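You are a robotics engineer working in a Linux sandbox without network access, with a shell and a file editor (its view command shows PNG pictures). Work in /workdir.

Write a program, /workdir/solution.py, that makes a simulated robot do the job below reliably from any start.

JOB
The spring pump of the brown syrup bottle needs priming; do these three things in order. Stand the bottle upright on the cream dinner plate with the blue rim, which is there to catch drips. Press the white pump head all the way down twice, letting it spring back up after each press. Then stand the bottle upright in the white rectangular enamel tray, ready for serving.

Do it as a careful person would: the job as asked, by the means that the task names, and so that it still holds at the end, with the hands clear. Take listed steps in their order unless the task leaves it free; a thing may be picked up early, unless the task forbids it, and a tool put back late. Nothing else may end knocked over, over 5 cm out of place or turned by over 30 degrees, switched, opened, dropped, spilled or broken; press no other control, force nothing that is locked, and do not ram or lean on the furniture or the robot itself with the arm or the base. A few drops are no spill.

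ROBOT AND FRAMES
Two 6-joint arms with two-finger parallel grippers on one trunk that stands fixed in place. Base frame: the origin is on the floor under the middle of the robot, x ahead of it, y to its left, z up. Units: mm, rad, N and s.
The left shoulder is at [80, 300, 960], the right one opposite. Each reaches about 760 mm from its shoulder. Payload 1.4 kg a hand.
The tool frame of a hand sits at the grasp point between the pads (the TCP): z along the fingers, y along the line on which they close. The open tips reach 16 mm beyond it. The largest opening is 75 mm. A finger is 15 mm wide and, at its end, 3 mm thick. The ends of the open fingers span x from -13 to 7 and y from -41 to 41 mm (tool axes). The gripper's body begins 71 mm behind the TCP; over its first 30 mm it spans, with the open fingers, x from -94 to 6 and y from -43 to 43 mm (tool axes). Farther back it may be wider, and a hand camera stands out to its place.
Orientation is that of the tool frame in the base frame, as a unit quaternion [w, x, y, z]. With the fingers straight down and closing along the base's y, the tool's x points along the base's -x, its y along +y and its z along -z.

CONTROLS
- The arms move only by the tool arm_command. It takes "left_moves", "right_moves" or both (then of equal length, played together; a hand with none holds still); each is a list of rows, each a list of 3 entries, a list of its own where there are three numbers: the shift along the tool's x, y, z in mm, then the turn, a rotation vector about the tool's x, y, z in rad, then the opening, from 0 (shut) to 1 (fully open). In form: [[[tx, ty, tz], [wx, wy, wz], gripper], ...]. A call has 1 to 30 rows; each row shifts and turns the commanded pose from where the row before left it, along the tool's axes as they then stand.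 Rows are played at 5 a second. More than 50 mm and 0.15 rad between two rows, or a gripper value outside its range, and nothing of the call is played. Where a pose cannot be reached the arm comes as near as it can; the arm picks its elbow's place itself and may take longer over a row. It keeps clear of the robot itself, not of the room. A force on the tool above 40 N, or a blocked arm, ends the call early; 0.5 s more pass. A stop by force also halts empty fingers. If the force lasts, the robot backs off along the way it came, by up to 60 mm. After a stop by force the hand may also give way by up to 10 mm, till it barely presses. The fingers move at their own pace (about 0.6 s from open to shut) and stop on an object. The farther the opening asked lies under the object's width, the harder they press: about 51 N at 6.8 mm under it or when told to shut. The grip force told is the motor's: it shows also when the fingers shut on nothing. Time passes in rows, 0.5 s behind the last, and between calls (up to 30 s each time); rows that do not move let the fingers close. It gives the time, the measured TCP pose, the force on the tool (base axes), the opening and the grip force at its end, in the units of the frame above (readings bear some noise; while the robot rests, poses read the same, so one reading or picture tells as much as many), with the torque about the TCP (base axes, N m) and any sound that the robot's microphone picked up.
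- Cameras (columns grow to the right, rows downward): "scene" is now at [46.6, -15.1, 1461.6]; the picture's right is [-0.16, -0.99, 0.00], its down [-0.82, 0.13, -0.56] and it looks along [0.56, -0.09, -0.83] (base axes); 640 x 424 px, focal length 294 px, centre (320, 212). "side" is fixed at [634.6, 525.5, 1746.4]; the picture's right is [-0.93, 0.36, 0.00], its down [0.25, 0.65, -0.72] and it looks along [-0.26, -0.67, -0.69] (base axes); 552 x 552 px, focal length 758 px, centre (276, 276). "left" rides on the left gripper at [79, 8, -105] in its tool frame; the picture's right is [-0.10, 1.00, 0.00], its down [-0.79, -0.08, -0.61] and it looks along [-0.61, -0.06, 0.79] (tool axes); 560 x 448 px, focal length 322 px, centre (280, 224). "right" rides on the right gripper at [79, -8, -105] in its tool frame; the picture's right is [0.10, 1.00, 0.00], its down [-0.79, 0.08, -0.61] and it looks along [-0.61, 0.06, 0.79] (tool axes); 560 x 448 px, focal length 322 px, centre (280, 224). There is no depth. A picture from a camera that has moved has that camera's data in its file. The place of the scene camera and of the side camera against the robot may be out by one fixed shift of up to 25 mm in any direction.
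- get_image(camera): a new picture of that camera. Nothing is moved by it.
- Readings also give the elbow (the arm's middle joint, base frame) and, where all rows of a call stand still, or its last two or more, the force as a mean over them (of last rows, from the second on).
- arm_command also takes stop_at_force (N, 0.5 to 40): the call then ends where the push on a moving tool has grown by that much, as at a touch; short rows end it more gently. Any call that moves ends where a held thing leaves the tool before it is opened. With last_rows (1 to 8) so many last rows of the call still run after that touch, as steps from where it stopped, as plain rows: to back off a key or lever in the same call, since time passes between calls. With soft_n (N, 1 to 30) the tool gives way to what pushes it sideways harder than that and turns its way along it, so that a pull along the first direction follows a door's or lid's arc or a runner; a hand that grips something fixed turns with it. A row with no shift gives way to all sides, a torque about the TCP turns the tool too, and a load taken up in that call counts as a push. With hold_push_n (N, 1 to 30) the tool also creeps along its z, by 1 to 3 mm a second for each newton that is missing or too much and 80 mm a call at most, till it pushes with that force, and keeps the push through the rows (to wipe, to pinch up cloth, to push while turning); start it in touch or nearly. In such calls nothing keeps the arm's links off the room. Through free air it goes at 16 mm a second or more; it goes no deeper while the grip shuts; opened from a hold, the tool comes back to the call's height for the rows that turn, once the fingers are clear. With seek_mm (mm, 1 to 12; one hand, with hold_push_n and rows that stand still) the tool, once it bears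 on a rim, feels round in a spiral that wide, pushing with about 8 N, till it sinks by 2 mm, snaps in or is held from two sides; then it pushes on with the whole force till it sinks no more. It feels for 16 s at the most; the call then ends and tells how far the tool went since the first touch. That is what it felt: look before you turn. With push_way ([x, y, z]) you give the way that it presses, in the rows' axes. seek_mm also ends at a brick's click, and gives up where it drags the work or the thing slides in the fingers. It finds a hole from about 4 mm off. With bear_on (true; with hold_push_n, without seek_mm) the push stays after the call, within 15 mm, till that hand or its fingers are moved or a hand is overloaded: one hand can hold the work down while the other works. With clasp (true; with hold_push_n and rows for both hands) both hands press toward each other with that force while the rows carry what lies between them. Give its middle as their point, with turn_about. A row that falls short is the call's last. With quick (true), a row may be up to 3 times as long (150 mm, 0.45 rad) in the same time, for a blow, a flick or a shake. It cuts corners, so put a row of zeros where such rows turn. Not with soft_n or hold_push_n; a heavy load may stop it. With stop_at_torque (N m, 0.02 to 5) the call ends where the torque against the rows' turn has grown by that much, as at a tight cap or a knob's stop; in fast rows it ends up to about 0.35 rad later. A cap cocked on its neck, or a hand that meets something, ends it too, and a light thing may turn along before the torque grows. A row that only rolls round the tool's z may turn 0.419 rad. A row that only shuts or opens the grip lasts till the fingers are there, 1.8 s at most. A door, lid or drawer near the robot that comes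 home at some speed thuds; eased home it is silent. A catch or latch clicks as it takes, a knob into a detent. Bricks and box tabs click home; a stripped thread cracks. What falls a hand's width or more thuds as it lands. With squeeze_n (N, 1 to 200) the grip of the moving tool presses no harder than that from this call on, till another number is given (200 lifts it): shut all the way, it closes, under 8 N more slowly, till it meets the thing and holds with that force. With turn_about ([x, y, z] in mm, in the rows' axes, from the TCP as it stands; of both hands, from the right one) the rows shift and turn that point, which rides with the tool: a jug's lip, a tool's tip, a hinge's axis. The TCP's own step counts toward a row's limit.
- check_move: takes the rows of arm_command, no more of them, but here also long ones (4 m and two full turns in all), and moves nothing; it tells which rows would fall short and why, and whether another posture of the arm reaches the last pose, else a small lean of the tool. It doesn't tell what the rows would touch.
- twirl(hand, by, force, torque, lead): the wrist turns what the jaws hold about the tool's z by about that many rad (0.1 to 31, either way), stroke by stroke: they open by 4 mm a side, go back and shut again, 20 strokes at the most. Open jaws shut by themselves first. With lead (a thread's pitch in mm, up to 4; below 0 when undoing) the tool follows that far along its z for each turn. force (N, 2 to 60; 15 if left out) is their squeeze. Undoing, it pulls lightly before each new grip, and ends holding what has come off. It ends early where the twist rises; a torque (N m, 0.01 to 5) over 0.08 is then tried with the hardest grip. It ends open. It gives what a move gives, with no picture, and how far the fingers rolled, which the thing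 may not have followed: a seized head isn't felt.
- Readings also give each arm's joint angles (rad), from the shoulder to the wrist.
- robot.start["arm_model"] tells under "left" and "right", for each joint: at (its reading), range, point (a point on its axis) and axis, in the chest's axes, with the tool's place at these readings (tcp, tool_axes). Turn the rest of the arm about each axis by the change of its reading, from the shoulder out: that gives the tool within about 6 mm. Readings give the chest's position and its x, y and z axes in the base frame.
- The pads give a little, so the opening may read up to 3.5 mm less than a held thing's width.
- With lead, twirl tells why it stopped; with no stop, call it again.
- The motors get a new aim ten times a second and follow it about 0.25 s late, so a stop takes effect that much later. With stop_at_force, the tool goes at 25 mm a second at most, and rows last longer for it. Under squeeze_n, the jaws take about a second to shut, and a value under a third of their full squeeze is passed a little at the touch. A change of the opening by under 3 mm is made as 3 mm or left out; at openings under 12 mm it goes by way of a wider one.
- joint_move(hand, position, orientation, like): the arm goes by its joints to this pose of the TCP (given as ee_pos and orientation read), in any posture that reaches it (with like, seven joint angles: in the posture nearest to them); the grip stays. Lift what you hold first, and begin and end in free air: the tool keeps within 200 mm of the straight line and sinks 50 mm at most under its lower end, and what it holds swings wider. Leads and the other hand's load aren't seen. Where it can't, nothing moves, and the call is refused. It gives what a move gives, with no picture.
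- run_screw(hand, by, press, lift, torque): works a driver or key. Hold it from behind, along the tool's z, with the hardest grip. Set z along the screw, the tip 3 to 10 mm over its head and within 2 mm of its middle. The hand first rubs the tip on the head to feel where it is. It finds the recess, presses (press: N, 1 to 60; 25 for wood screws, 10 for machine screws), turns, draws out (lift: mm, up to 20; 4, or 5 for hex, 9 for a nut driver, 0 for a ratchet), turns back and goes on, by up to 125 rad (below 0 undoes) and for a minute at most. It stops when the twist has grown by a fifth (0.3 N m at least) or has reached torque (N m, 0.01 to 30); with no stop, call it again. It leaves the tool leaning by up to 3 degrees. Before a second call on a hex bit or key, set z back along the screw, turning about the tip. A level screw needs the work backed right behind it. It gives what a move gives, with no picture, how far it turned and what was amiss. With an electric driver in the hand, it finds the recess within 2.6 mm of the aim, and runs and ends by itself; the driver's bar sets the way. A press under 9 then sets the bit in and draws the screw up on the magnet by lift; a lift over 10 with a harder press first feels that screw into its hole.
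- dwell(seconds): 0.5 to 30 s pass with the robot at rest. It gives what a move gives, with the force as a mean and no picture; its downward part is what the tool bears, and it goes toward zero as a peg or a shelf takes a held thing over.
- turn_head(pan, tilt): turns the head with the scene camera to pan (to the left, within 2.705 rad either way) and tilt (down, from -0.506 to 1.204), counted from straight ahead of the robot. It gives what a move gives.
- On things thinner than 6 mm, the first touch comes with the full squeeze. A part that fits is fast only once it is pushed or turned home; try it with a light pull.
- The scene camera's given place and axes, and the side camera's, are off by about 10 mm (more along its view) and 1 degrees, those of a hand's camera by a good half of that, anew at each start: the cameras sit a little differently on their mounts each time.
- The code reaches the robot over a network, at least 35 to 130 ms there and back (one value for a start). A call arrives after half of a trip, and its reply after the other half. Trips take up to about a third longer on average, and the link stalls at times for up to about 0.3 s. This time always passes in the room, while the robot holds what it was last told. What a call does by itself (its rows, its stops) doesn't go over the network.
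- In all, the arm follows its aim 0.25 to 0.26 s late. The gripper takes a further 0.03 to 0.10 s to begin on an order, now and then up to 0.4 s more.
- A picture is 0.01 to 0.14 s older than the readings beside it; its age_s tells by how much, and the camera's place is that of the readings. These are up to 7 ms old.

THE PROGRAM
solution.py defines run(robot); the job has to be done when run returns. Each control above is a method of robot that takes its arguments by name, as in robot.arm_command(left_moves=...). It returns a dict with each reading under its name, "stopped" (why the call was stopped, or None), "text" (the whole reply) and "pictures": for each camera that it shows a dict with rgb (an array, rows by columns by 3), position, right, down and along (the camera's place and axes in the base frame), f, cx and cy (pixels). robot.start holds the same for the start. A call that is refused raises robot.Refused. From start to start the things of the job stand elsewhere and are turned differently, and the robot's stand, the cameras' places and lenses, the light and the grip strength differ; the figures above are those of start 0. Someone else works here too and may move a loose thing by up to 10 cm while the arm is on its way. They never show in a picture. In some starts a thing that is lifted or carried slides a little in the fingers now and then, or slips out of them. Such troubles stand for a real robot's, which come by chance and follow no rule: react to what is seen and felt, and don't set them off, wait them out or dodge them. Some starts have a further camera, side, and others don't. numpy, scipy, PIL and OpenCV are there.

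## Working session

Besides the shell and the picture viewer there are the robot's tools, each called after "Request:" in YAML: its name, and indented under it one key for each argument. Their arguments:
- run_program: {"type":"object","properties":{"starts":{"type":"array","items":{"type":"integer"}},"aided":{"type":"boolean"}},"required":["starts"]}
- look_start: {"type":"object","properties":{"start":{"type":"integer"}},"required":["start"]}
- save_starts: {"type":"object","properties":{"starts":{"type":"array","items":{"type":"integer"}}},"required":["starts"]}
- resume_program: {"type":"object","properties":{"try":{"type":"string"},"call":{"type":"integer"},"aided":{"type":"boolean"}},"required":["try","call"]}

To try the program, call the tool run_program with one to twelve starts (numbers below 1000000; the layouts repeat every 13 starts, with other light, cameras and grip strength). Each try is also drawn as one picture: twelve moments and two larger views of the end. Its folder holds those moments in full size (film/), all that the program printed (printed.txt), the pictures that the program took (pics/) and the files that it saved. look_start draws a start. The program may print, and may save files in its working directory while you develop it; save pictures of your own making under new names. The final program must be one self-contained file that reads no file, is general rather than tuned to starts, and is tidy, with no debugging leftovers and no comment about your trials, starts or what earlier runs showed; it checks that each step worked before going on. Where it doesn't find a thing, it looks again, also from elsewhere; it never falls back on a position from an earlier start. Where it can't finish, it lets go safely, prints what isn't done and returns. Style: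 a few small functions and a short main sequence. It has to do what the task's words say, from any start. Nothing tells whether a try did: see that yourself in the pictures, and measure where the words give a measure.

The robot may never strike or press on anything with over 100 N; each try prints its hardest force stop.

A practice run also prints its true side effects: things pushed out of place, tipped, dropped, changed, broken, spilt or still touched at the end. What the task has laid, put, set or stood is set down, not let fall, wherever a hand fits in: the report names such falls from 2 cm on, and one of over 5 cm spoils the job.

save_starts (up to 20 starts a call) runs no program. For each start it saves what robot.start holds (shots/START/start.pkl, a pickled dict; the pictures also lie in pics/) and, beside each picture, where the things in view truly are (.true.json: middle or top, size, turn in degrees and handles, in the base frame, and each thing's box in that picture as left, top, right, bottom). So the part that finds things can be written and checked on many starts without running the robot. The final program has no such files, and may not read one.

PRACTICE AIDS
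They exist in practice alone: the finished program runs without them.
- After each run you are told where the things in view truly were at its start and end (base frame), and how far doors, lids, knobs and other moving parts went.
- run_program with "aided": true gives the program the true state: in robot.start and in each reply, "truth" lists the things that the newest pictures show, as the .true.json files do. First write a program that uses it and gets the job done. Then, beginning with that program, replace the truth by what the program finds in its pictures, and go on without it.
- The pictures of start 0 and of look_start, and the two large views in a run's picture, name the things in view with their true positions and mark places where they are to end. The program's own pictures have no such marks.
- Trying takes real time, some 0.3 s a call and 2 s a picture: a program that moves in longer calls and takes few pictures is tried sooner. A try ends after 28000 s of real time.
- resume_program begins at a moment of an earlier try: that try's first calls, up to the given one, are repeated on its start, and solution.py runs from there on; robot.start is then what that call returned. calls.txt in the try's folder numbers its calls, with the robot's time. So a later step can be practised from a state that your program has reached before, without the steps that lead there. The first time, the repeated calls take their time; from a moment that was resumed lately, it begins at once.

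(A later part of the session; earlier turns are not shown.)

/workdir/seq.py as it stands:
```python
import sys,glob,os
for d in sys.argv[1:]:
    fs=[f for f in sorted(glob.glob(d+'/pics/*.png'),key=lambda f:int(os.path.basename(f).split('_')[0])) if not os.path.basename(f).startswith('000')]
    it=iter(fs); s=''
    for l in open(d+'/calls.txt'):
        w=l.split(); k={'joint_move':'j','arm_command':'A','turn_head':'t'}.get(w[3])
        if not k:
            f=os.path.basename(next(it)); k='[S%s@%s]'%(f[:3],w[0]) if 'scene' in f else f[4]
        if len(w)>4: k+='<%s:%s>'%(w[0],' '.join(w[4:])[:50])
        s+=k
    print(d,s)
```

View /workdir/m1.png

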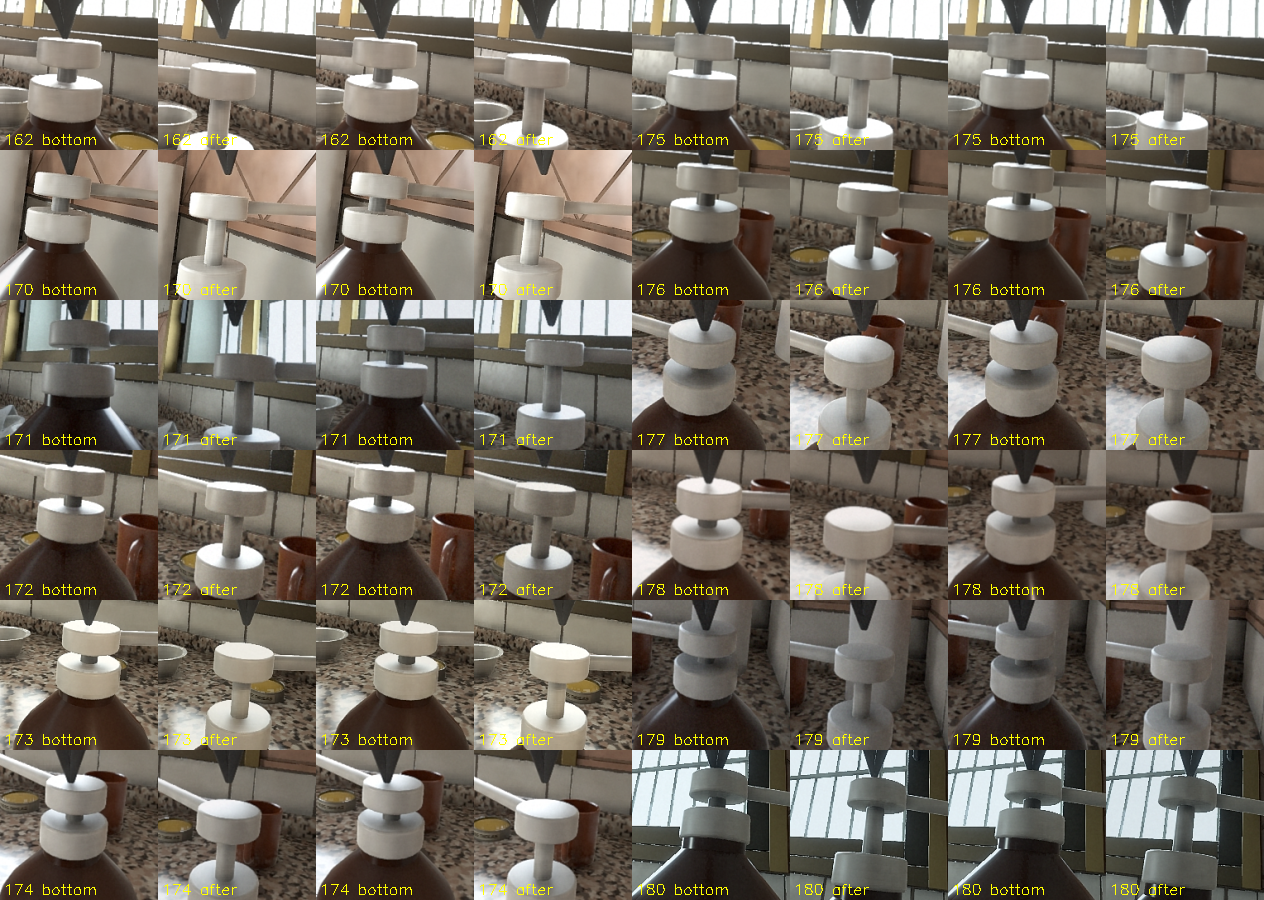

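Request:
run_program:
  starts: [181,182,183,184,185,186,187,188,189,190,191,192]

```text
start 181: the program ran to its end; ended at 185 s after 206 calls; force stops 0; side effects: none; picture: runs/036_start181/film.png
truly, at the start (base frame, mm): cocoa syrup bottle middle [662.0, 89.0, 977.0], turned 22.0 degrees; dirty plate middle [434.0, -157.0, 912.0], turned -75.0 degrees; syrup pump middle [670.0, 68.0, 1080.0], slid to -0.0 (shut 0.0, open 16.0); enamel tray middle [473.0, 210.0, 915.0], turned -72.0 degrees; dirty mug middle [771.0, -230.0, 948.0], turned 180.0 degrees; kitchen roll middle [830.0, -390.0, 1015.0], turned -90.0 degrees; tin of board oil middle [810.0, -50.0, 911.0], turned -90.0 degrees
truly, at the end (base frame, mm): cocoa syrup bottle middle [469.0, 211.0, 981.0], turned 11.0 degrees; dirty plate middle [434.0, -157.0, 912.0], turned -75.0 degrees; syrup pump middle [474.0, 188.0, 1084.0], slid to -0.0 (shut 0.0, open 16.0); enamel tray middle [473.0, 210.0, 915.0], turned -72.0 degrees
truly, parts that move: syrup pump slides from 0 (shut) to 16 (open) mm: -0 at the start, -0 to 16 on the way, -0 at the end
The bottle is primed and stands in the tray.

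start 182: the program ran to its end; ended at 226 s after 276 calls; force stops 0; side effects: none; picture: runs/036_start182/film.png
truly, at the start (base frame, mm): cocoa syrup bottle middle [421.0, -81.0, 977.0], turned -73.0 degrees; dirty plate middle [505.0, -417.0, 912.0], turned 173.0 degrees; syrup pump middle [399.0, -88.0, 1080.0], slid to -0.0 (shut 0.0, open 16.0); enamel tray middle [496.0, 88.0, 915.0], turned -7.0 degrees
truly, at the end (base frame, mm): cocoa syrup bottle middle [492.0, 85.0, 981.0], turned 57.0 degrees; dirty plate middle [505.0, -417.0, 912.0], turned 173.0 degrees; syrup pump middle [511.0, 73.0, 1084.0], slid to -0.0 (shut 0.0, open 16.0); enamel tray middle [496.0, 88.0, 915.0], turned -7.0 degrees
truly, parts that move: syrup pump slides from 0 (shut) to 16 (open) mm: -0 at the start, -0 to 16 on the way, -0 at the end
The bottle is primed and stands in the tray.

start 183: the program ran to its end; ended at 354 s after 428 calls; force stops 0; side effects: none; picture: runs/036_start183/film.png
truly, at the start (base frame, mm): cocoa syrup bottle middle [504.0, -47.0, 977.0], turned -62.0 degrees; dirty plate middle [584.0, -318.0, 912.0], turned 125.0 degrees; syrup pump middle [484.0, -58.0, 1080.0], slid to -0.0 (shut 0.0, open 16.0); enamel tray middle [496.0, 313.0, 915.0], turned -51.0 degrees; left window cupboard door middle [408.0, 239.0, 503.0], turned to 0.0 degrees (shut 0.0, open 100.0); right window cupboard door middle [408.0, -204.0, 504.0], turned to 0.0 degrees (shut 0.0, open 88.0)
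truly, at the end (base frame, mm): cocoa syrup bottle middle [491.0, 314.0, 981.0], turned 135.0 degrees; dirty plate middle [584.0, -318.0, 912.0], turned 125.0 degrees; syrup pump middle [508.0, 330.0, 1084.0], slid to -0.0 (shut 0.0, open 16.0); enamel tray middle [496.0, 313.0, 915.0], turned -51.0 degrees
truly, parts that move: syrup pump slides from 0 (shut) to 16 (open) mm: -0 at the start, -0 to 16 on the way, -0 at the end; left window cupboard door turns from 0 (shut) to 100 (open) degrees: 0 at the start, 0 to 0 on the way, 0 at the end; right window cupboard door turns from 0 (shut) to 88 (open) degrees: 0 at the start, 0 to 0 on the way, 0 at the end; shutter crank turns from 0 (shut) to 3600 (open) degrees: 2614.7 at the start, 2614.7 to 2614.7 on the way, 2614.7 at the end
Setback: the bottle may have been moved.
The bottle is primed and stands in the tray.

start 184: the program ran to its end; ended at 225 s after 273 calls; force stops 0; side effects: none; picture: runs/036_start184/film.png
truly, at the start (base frame, mm): cocoa syrup bottle middle [501.0, 35.0, 977.0], turned 20.0 degrees; dirty plate middle [606.0, -176.0, 912.0], turned 163.0 degrees; syrup pump middle [509.0, 13.0, 1080.0], slid to -0.0 (shut 0.0, open 16.0); enamel tray middle [494.0, 437.0, 915.0], turned -83.0 degrees; right window cupboard door middle [408.0, -304.0, 504.0], turned to 0.0 degrees (shut 0.0, open 88.0); left window cupboard door middle [408.0, 139.0, 503.0], turned to 0.0 degrees (shut 0.0, open 100.0); top kitchen drawer middle [610.0, 573.0, 752.0], slid to 0.0 (shut 0.0, open 432.0)
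truly, at the end (base frame, mm): cocoa syrup bottle middle [496.0, 436.0, 981.0], turned 147.0 degrees; dirty plate middle [606.0, -176.0, 912.0], turned 163.0 degrees; syrup pump middle [508.0, 455.0, 1084.0], slid to -0.0 (shut 0.0, open 16.0); enamel tray middle [494.0, 437.0, 915.0], turned -83.0 degrees
truly, parts that move: syrup pump slides from 0 (shut) to 16 (open) mm: -0 at the start, -0 to 16 on the way, -0 at the end; right window cupboard door turns from 0 (shut) to 88 (open) degrees: 0 at the start, 0 to 0 on the way, 0 at the end; left window cupboard door turns from 0 (shut) to 100 (open) degrees: 0 at the start, 0 to 0 on the way, 0 at the end; top kitchen drawer slides from 0 (shut) to 432 (open) mm: 0 at the start, 0 to 0 on the way, 0 at the end
The bottle is primed and stands in the tray.

start 185: the program ran to its end; ended at 217 s after 252 calls; force stops 0; side effects: none; picture: runs/036_start185/film.png
truly, at the start (base frame, mm): cocoa syrup bottle middle [485.0, 40.0, 977.0], turned -147.0 degrees; dirty plate middle [600.0, -278.0, 912.0], turned 91.0 degrees; syrup pump middle [473.0, 59.0, 1080.0], slid to -0.0 (shut 0.0, open 16.0); enamel tray middle [473.0, 305.0, 915.0], turned -72.0 degrees; right window cupboard door middle [408.0, -304.0, 504.0], turned to 0.0 degrees (shut 0.0, open 88.0); left window cupboard door middle [408.0, 139.0, 503.0], turned to 0.0 degrees (shut 0.0, open 100.0)
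truly, at the end (base frame, mm): cocoa syrup bottle middle [476.0, 291.0, 981.0], turned -123.0 degrees; dirty plate middle [600.0, -278.0, 912.0], turned 91.0 degrees; syrup pump middle [457.0, 304.0, 1084.0], slid to -0.0 (shut 0.0, open 16.0); enamel tray middle [473.0, 305.0, 915.0], turned -72.0 degrees
truly, parts that move: syrup pump slides from 0 (shut) to 16 (open) mm: -0 at the start, -0 to 16 on the way, -0 at the end; right window cupboard door turns from 0 (shut) to 88 (open) degrees: 0 at the start, 0 to 0 on the way, 0 at the end; left window cupboard door turns from 0 (shut) to 100 (open) degrees: 0 at the start, 0 to 0 on the way, 0 at the end; top kitchen drawer slides from 0 (shut) to 432 (open) mm: 0 at the start, 0 to 0 on the way, 0 at the end
Setback: stopped (right hand): the arm was blocked (hand on something outside); the commanded pose is now the measured one.
The bottle is primed and stands in the tray.

start 186: the program ran to its end; ended at 178 s after 228 calls; force stops 0; side effects: none; picture: runs/036_start186/film.png
truly, at the start (base frame, mm): cocoa syrup bottle middle [608.0, -24.0, 977.0], turned 89.0 degrees; dirty plate middle [473.0, -305.0, 912.0], turned 95.0 degrees; syrup pump middle [631.0, -24.0, 1080.0], slid to -0.0 (shut 0.0, open 16.0); enamel tray middle [459.0, 285.0, 915.0], turned 43.0 degrees; top kitchen drawer middle [560.0, 523.0, 752.0], slid to 0.0 (shut 0.0, open 432.0)
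truly, at the end (base frame, mm): cocoa syrup bottle middle [450.0, 276.0, 981.0], turned 95.0 degrees; dirty plate middle [473.0, -305.0, 912.0], turned 95.0 degrees; syrup pump middle [473.0, 278.0, 1084.0], slid to -0.0 (shut 0.0, open 16.0); enamel tray middle [459.0, 285.0, 915.0], turned 43.0 degrees
truly, parts that move: syrup pump slides from 0 (shut) to 16 (open) mm: -0 at the start, -0 to 16 on the way, -0 at the end; top kitchen drawer slides from 0 (shut) to 432 (open) mm: 0 at the start, 0 to 0 on the way, 0 at the end
The bottle is primed and stands in the tray.

start 187: the program ran to its end; ended at 184 s after 234 calls; force stops 0; side effects: none; picture: runs/036_start187/film.png
truly, at the start (base frame, mm): cocoa syrup bottle middle [638.0, 77.0, 977.0], turned 152.0 degrees; dirty plate middle [517.0, -259.0, 912.0], turned 86.0 degrees; syrup pump middle [649.0, 97.0, 1080.0], slid to -0.0 (shut 0.0, open 16.0); enamel tray middle [496.0, 319.0, 915.0], turned -134.0 degrees; right window cupboard door middle [408.0, -254.0, 504.0], turned to 0.0 degrees (shut 0.0, open 88.0); top kitchen drawer middle [610.0, 623.0, 752.0], slid to 0.0 (shut 0.0, open 432.0); left window cupboard door middle [408.0, 189.0, 503.0], turned to 0.0 degrees (shut 0.0, open 100.0)
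truly, at the end (base frame, mm): cocoa syrup bottle middle [488.0, 314.0, 981.0], turned 153.0 degrees; dirty plate middle [517.0, -259.0, 912.0], turned 86.0 degrees; syrup pump middle [498.0, 335.0, 1084.0], slid to -0.0 (shut 0.0, open 16.0); enamel tray middle [496.0, 319.0, 915.0], turned -134.0 degrees
truly, parts that move: syrup pump slides from 0 (shut) to 16 (open) mm: -0 at the start, -0 to 16 on the way, -0 at the end; right window cupboard door turns from 0 (shut) to 88 (open) degrees: 0 at the start, 0 to 0 on the way, 0 at the end; top kitchen drawer slides from 0 (shut) to 432 (open) mm: 0 at the start, 0 to 0 on the way, 0 at the end; left window cupboard door turns from 0 (shut) to 100 (open) degrees: 0 at the start, 0 to 0 on the way, 0 at the end
The bottle is primed and stands in the tray.

start 188: the program ran to its end; ended at 211 s after 252 calls; force stops 0; side effects: none; picture: runs/036_start188/film.png
truly, at the start (base frame, mm): cocoa syrup bottle middle [632.0, -68.0, 977.0], turned -88.0 degrees; dirty plate middle [561.0, -295.0, 912.0], turned -92.0 degrees; syrup pump middle [609.0, -69.0, 1080.0], slid to -0.0 (shut 0.0, open 16.0); enamel tray middle [527.0, 213.0, 915.0], turned -103.0 degrees; top kitchen drawer middle [610.0, 473.0, 752.0], slid to 0.0 (shut 0.0, open 432.0); right window cupboard door middle [408.0, -404.0, 504.0], turned to 0.0 degrees (shut 0.0, open 88.0)
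truly, at the end (base frame, mm): cocoa syrup bottle middle [525.0, 191.0, 981.0], turned -120.0 degrees; dirty plate middle [561.0, -295.0, 912.0], turned -92.0 degrees; syrup pump middle [505.0, 202.0, 1084.0], slid to -0.0 (shut 0.0, open 16.0); enamel tray middle [527.0, 213.0, 915.0], turned -103.0 degrees
truly, parts that move: syrup pump slides from 0 (shut) to 16 (open) mm: -0 at the start, -0 to 16 on the way, -0 at the end; top kitchen drawer slides from 0 (shut) to 432 (open) mm: 0 at the start, 0 to 0 on the way, 0 at the end; right window cupboard door turns from 0 (shut) to 88 (open) degrees: 0 at the start, 0 to 0 on the way, 0 at the end
Setback: the way is out of the right arm's reach.
Setback: the bottle has been moved.
The bottle is primed and stands in the tray.

start 189: the program ran to its end; ended at 388 s after 454 calls; force stops 0; side effects: none; picture: runs/036_start189/film.png
truly, at the start (base frame, mm): cocoa syrup bottle middle [463.0, -53.0, 977.0], turned 86.0 degrees; dirty plate middle [581.0, -341.0, 912.0], turned -166.0 degrees; syrup pump middle [486.0, -55.0, 1080.0], slid to -0.0 (shut 0.0, open 16.0); enamel tray middle [515.0, 361.0, 915.0], turned -119.0 degrees; right window cupboard door middle [408.0, -304.0, 504.0], turned to 0.0 degrees (shut 0.0, open 88.0); top kitchen drawer middle [610.0, 573.0, 752.0], slid to 0.0 (shut 0.0, open 432.0); left window cupboard door middle [408.0, 139.0, 503.0], turned to 0.0 degrees (shut 0.0, open 100.0)
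truly, at the end (base frame, mm): cocoa syrup bottle middle [513.0, 369.0, 981.0], turned 150.0 degrees; dirty plate middle [581.0, -341.0, 912.0], turned -166.0 degrees; syrup pump middle [524.0, 389.0, 1084.0], slid to -0.0 (shut 0.0, open 16.0); enamel tray middle [515.0, 361.0, 915.0], turned -119.0 degrees
truly, parts that move: syrup pump slides from 0 (shut) to 16 (open) mm: -0 at the start, -0 to 16 on the way, -0 at the end; right window cupboard door turns from 0 (shut) to 88 (open) degrees: 0 at the start, 0 to 0 on the way, 0 at the end; top kitchen drawer slides from 0 (shut) to 432 (open) mm: 0 at the start, 0 to 0 on the way, 0 at the end; left window cupboard door turns from 0 (shut) to 100 (open) degrees: 0 at the start, 0 to 0 on the way, 0 at the end; shutter crank turns from 0 (shut) to 3600 (open) degrees: 2614.7 at the start, 2614.7 to 2614.7 on the way, 2614.7 at the end
Setback: the hand's camera does not make out the bottle.
Setback: stopped (right hand): the held thing left the tool; the commanded pose is now the measured one.
Setback: stopped (right hand): the held thing left the tool; the commanded pose is now the measured one.
Setback: the bottle may have been moved.
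The bottle is primed and stands in the tray.

start 190: the program ran to its end; ended at 250 s after 299 calls; force stops 0; side effects: none; picture: runs/036_start190/film.png
truly, at the start (base frame, mm): cocoa syrup bottle middle [413.0, -80.0, 977.0], turned -163.0 degrees; dirty plate middle [431.0, -315.0, 912.0], turned 98.0 degrees; syrup pump middle [406.0, -58.0, 1080.0], slid to -0.0 (shut 0.0, open 16.0); enamel tray middle [459.0, 268.0, 915.0], turned 115.0 degrees; white tub middle [672.0, 110.0, 925.0], turned -90.0 degrees
truly, at the end (base frame, mm): cocoa syrup bottle middle [470.0, 261.0, 981.0], turned -161.0 degrees; dirty plate middle [431.0, -315.0, 912.0], turned 98.0 degrees; syrup pump middle [462.0, 282.0, 1084.0], slid to -0.0 (shut 0.0, open 16.0); enamel tray middle [459.0, 268.0, 915.0], turned 114.0 degrees
truly, parts that move: syrup pump slides from 0 (shut) to 16 (open) mm: -0 at the start, -0 to 16 on the way, -0 at the end
The bottle is primed and stands in the tray.

start 191: the program ran to its end; ended at 214 s after 250 calls; force stops 0; side effects: none; picture: runs/036_start191/film.png
truly, at the start (base frame, mm): cocoa syrup bottle middle [472.0, 55.0, 977.0], turned 19.0 degrees; dirty plate middle [467.0, -273.0, 912.0], turned -82.0 degrees; syrup pump middle [479.0, 33.0, 1080.0], slid to -0.0 (shut 0.0, open 16.0); enamel tray middle [502.0, 351.0, 915.0], turned -31.0 degrees; left window cupboard door middle [408.0, 189.0, 503.0], turned to 0.0 degrees (shut 0.0, open 100.0); right window cupboard door middle [408.0, -254.0, 504.0], turned to 0.0 degrees (shut 0.0, open 88.0)
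truly, at the end (base frame, mm): cocoa syrup bottle middle [499.0, 348.0, 981.0], turned 11.0 degrees; dirty plate middle [467.0, -273.0, 912.0], turned -82.0 degrees; syrup pump middle [503.0, 326.0, 1084.0], slid to -0.0 (shut 0.0, open 16.0); enamel tray middle [502.0, 351.0, 915.0], turned -31.0 degrees
truly, parts that move: syrup pump slides from 0 (shut) to 16 (open) mm: -0 at the start, -0 to 16 on the way, -0 at the end; left window cupboard door turns from 0 (shut) to 100 (open) degrees: 0 at the start, 0 to 0 on the way, 0 at the end; right window cupboard door turns from 0 (shut) to 88 (open) degrees: 0 at the start, 0 to 0 on the way, 0 at the end; top kitchen drawer slides from 0 (shut) to 432 (open) mm: 0 at the start, 0 to 0 on the way, 0 at the end
Setback: the bottle has been moved.
The bottle is primed and stands in the tray.

start 192: the program ran to its end; ended at 268 s after 297 calls; force stops 0; side effects: none; picture: runs/036_start192/film.png
truly, at the start (base frame, mm): cocoa syrup bottle middle [504.0, 22.0, 977.0], turned -137.0 degrees; dirty plate middle [542.0, -326.0, 912.0], turned -62.0 degrees; syrup pump middle [488.0, 39.0, 1080.0], slid to -0.0 (shut 0.0, open 16.0); enamel tray middle [572.0, 254.0, 915.0], turned 12.0 degrees; left window cupboard door middle [408.0, 239.0, 503.0], turned to 0.0 degrees (shut 0.0, open 100.0); right window cupboard door middle [408.0, -204.0, 504.0], turned to 0.0 degrees (shut 0.0, open 88.0)
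truly, at the end (base frame, mm): cocoa syrup bottle middle [557.0, 248.0, 981.0], turned 160.0 degrees; dirty plate middle [542.0, -326.0, 912.0], turned -62.0 degrees; syrup pump middle [564.0, 269.0, 1084.0], slid to -0.0 (shut 0.0, open 16.0); enamel tray middle [572.0, 254.0, 915.0], turned 12.0 degrees
truly, parts that move: syrup pump slides from 0 (shut) to 16 (open) mm: -0 at the start, -0 to 16 on the way, -0 at the end; left window cupboard door turns from 0 (shut) to 100 (open) degrees: 0 at the start, 0 to 0 on the way, 0 at the end; right window cupboard door turns from 0 (shut) to 88 (open) degrees: 0 at the start, 0 to 0 on the way, 0 at the end
Setback: the bottle has been moved.
The bottle is primed and stands in the tray.
```

```bash
cd /workdir; python3 t_story.py $(ls -d runs/* | tail -12)
```

```text
036_start181 carry>plate; PRESSx2(off 18, nozzle -23); carry>tray
036_start182 carry; carry>plate; PRESSx2(off 10, nozzle -17); carry>tray
036_start183 carry; abort(moved 0); carry>plate; carry+slide>plate; PRESSx2(off 14, nozzle -16); carry; carry>tray
036_start184 carry>plate; PRESSx2(off 12, nozzle -19); carry; carry>tray
036_start185 carry>plate; PRESSx1(off 17, nozzle -23); PRESSx1(off 13, nozzle -19); carry>tray
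036_start186 carry>plate; PRESSx2(off 14, nozzle -20); carry>tray
036_start187 carry>plate; PRESSx2(off 5, nozzle -12); carry>tray
036_start188 abort(moved 0); abort(moved 56); carry>plate; PRESSx2(off 18, nozzle -25); carry>tray
036_start189 abort(moved 81); carry>plate; carry+CUT>plate; carry>plate; PRESSx2(off 22, nozzle -26); carry+slide; abort(moved 0); carry+slide+slide>tray
036_start190 carry+slide>plate; carry>plate; PRESSx2(off 19, nozzle -23); carry+slide>tray
036_start191 abort(moved 59); carry>plate; PRESSx2(off 15, nozzle -22); carry>tray
036_start192 carry>plate; PRESSx2(off 17, nozzle -23); carry; abort(moved 82); carry>tray
```

```bash
cd /workdir; python3 seq.py runs/036_start189 runs/036_start185; python3 t_sunk.py runs/036_start*
```

```text
runs/036_start189 jjt[S004@4]rjrjjrjjjrjjrrjAAjjjjjj[S032@28]rjrjjrjjrjjrjjrjr[S052@46]Ajjjjjjjjjjjjjjjjj[S073@65]jjjAAjjjjjj[S087@77]rjrjjrjjrjjrjjrjrAjjjjjjjjjjjjAAjjjjjj[S132@116]rjrjjrjrjjrjrjrAjjjjjjjjjjjjjjjjj[S170@150]jj[S173@153]jjjjjjjjjjjjAAjjjjjj[S196@174][S197@175]jjjrAjjjrjjrjjrjrjrjrjrjrjrjrjrjrjrjrjjjjjjrjrjrjrjrjrjrjrjrjrjrjrjjjjjjrjAAjjjjj[S284@257][S285@258]jjjrjjrjjrjjrjrAjjjjjjjjrjjjjjjjjjjjjjjjjjjjj[S334@304]jj[S337@307]jj[S340@310]jjjjjjjjjjjjAAjjjjjj[S362@331]ljljjljjjljjljjljljl[S384@352]jAAjjjjjj[S394@362]ljljjljjljjljljlAjjjjjjjjjjjjjjjjjljjjjjjjjjjjjjjjjjjjjjj[S454@420]jljjjjjjjjj[S466@432]jj[S469@435]jjjjjjjjjjAAjjjjjj[S488@454]
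runs/036_start185 jjt[S004@4]rjrjjrjjjrjjrjrjrAjjjjjjjjjjjjjjjjjjjjjjjj[S053@47]jj[S056@50]jjjjjjjjjjjAAjjjjjj[S079@70][S080@71]jjjrAjjjrjjrjjrjrjrjrjrjrjrjrjrjrjrjrjrjjAAjjjjjj[S137@121]rjrjjrAjjjrjjrjjrjrjrjrjrjrjrjrjrjrjrjrjrjjjjjjrjAAjjjjjj[S201@179][S202@180]jjjrjjrjjrjrjrAjjjjjjjjjjjjjjjjjjjjjjjjjjjjjjjj[S254@228]jj[S257@231]jjjjjjjjjjjjAAjjjjjj[S279@252]
036_start181  | 9.8 12.1 14.5 14.4 14.9 (sup 0.67)  | 6.5 9.7 13.7 14.6 14.8 (sup 0.66)
036_start182  | 9.1 11.9 14.0 13.7 14.3 (sup 0.58)  | 7.1 8.9 13.0 13.6 13.8 (sup 0.55)
036_start183  | 9.3 11.7 14.6 14.4 14.5 (sup 0.64)  | 9.2 11.5 14.3 9.4 14.7 (sup 0.64)
036_start184  | 9.4 12.9 14.6 15.1 14.1 (sup 0.60)  | 9.8 12.1 14.9 14.7 14.7 (sup 0.59)
036_start185  | 12.5 15.3 10.4 15.6 15.4 (sup 0.74)  | 22.0 12.5 14.4 14.2 14.5 (sup 0.56)
036_start186  | 9.1 12.1 14.4 14.3 14.5 (sup 0.69)  | 9.5 11.5 14.5 14.0 14.2 (sup 0.70)
036_start187  | 10.8 12.1 14.2 14.4 14.8 (sup 0.72)  | 10.1 12.7 13.7 14.8 14.4 (sup 0.71)
036_start188  | 8.8 12.6 14.7 14.5 10.1 (sup 0.49)  | 7.6 7.9 5.6 4.7 4.1 (sup 0.34)
036_start189  | 9.2 12.4 14.9 14.8 15.1 (sup 0.66)  | 9.4 13.3 15.1 15.1 14.9 (sup 0.65)
036_start190  | 9.2 13.1 14.8 14.6 14.7 (sup 0.66)  | 11.5 14.0 15.0 15.1 15.5 (sup 0.65)
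036_start191  | 14.1 14.6 15.0 15.6 15.6 (sup 0.65)  | 11.2 13.1 14.8 15.8 15.9 (sup 0.66)
036_start192  | 19.8 12.2 15.1 15.2 6.3 (sup 0.39)  | 20.8 26.2 14.9 25.7 20.5 (sup 0.36)
```

View /workdir/runs/036_start189/film.png

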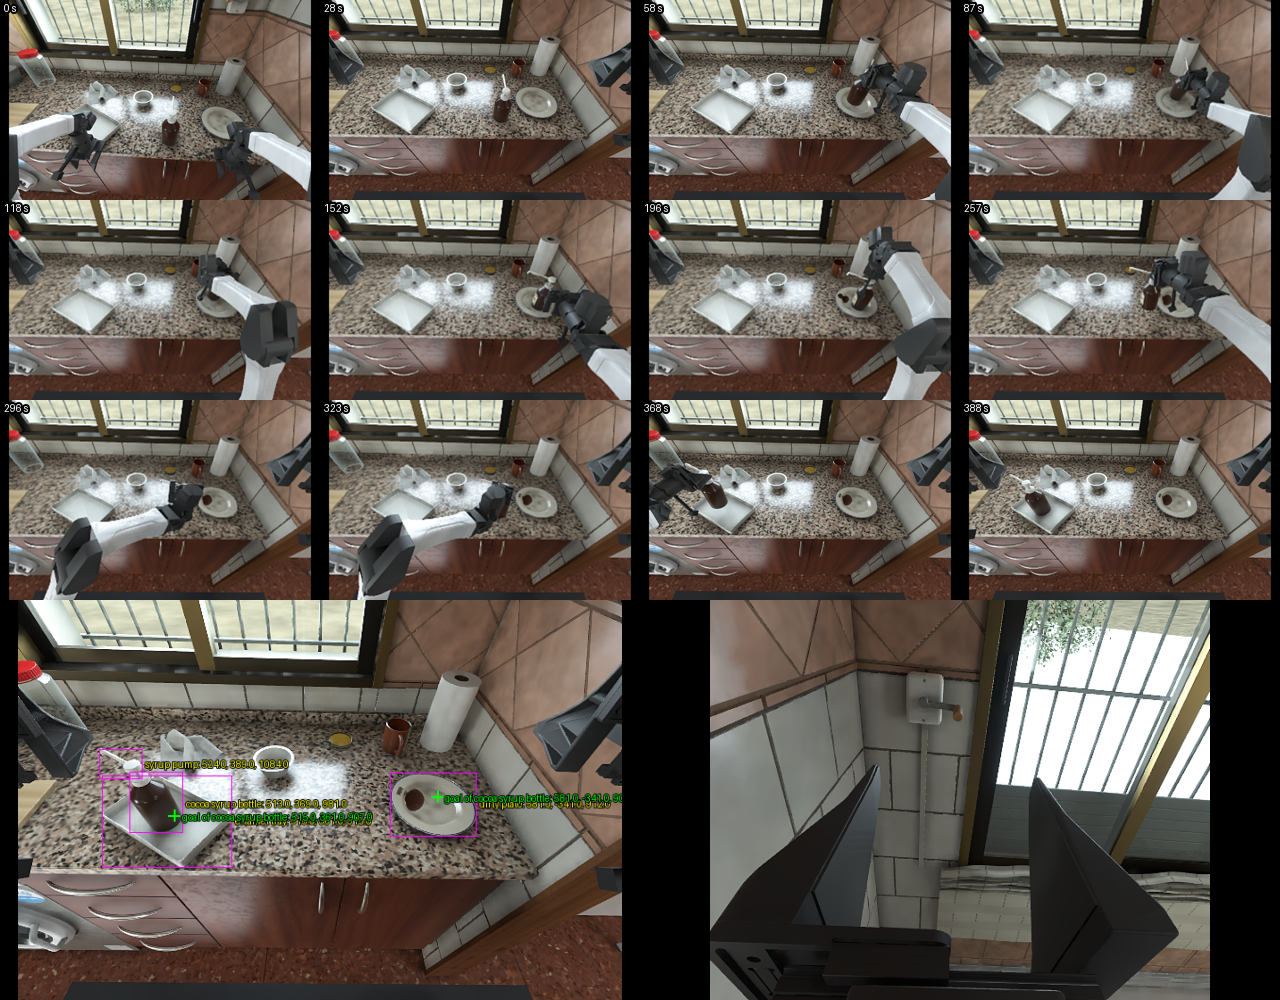

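```bash
cd /workdir && cmp solution.py old/ctx8/solution_v5.py && echo same && ls runs | tail -30 && cat t_strokes.py && python3 t_strokes.py m1.png runs/036_start188 runs/036_start192 runs/036_start189
```

```text
same
034_start164
034_start165
034_start166
034_start167
034_start168
034_start169
035_start162
035_start170
035_start171
035_start172
035_start173
035_start174
035_start175
035_start176
035_start177
035_start178
035_start179
035_start180
036_start181
036_start182
036_start183
036_start184
036_start185
036_start186
036_start187
036_start188
036_start189
036_start190
036_start191
036_start192
"""Montage of the hand camera's pictures at the top and the bottom of each press, and just after it."""
import sys,json,glob,os,numpy as np,cv2
rows=[]
for d in sys.argv[2:]:
    fs=[f for f in sorted(glob.glob(d+'/pics/*.json'),key=lambda f:int(os.path.basename(f).split('_')[0])) if 'side' not in f]
    P=[np.array(json.load(open(f))['position']) for f in fs]
    runs,cur=[],[0]
    for i in range(1,len(fs)):
        step=P[i]-P[i-1]
        if 'scene' not in fs[i] and np.linalg.norm(step[:2])<9 and -12<step[2]<2.5: cur.append(i)
        else: runs.append(cur); cur=[i]
    runs=[r for r in runs+[cur] if len(r)>=6 and P[r[0]][2]-P[r[-1]][2]>12]
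    print(d,[(len(r),round(P[r[0]][2]-P[r[-1]][2])) for r in runs])
    tiles=[]
    for r in runs:
        nxt=next(i for i in range(r[-1]+1,len(fs)) if 'scene' not in fs[i])
        for i,tag in ((r[-1],'bottom'),(nxt,'after' if nxt==r[-1]+1 else 'later')):
            im=cv2.imread(fs[i][:-4]+'png'); h,w=im.shape[:2]
            c=im[int(h*.10):int(h*.50),int(w*.33):int(w*.67)][::-1,::-1]
            c=(255*(c/255.)**0.9).astype(np.uint8)
            c=cv2.resize(c,(158,150),interpolation=cv2.INTER_AREA)
            cv2.putText(c,'%s %s'%(d.split('start')[1],tag),(3,144),0,0.5,(0,255,255),1)
            tiles.append(c)
    rows.append(np.hstack(tiles))
W=max(r.shape[1] for r in rows)
cv2.imwrite(sys.argv[1],np.vstack([np.pad(r,((0,0),(0,W-r.shape[1]),(0,0))) for r in rows]))
runs/036_start188 [(12, 32), (12, 34)]
runs/036_start192 [(10, 26), (11, 24)]
runs/036_start189 [(12, 30), (12, 27)]
```

```bash
cd /workdir && cat runs/036_start189/printed.txt; echo; python3 seq.py runs/036_start189 | head -120
```

```text
Setback: the hand's camera does not make out the bottle.
Setback: stopped (right hand): the held thing left the tool; the commanded pose is now the measured one.
Setback: stopped (right hand): the held thing left the tool; the commanded pose is now the measured one.
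Setback: the bottle may have been moved.
The bottle is primed and stands in the tray.

runs/036_start189 jjt[S004@4]rjrjjrjjjrjjrrjAAjjjjjj[S032@28]rjrjjrjjrjjrjjrjr[S052@46]Ajjjjjjjjjjjjjjjjj[S073@65]jjjAAjjjjjj[S087@77]rjrjjrjjrjjrjjrjrAjjjjjjjjjjjjAAjjjjjj[S132@116]rjrjjrjrjjrjrjrAjjjjjjjjjjjjjjjjj[S170@150]jj[S173@153]jjjjjjjjjjjjAAjjjjjj[S196@174][S197@175]jjjrAjjjrjjrjjrjrjrjrjrjrjrjrjrjrjrjrjjjjjjrjrjrjrjrjrjrjrjrjrjrjrjjjjjjrjAAjjjjj[S284@257][S285@258]jjjrjjrjjrjjrjrAjjjjjjjjrjjjjjjjjjjjjjjjjjjjj[S334@304]jj[S337@307]jj[S340@310]jjjjjjjjjjjjAAjjjjjj[S362@331]ljljjljjjljjljjljljl[S384@352]jAAjjjjjj[S394@362]ljljjljjljjljljlAjjjjjjjjjjjjjjjjjljjjjjjjjjjjjjjjjjjjjjj[S454@420]jljjjjjjjjj[S466@432]jj[S469@435]jjjjjjjjjjAAjjjjjj[S488@454]
```

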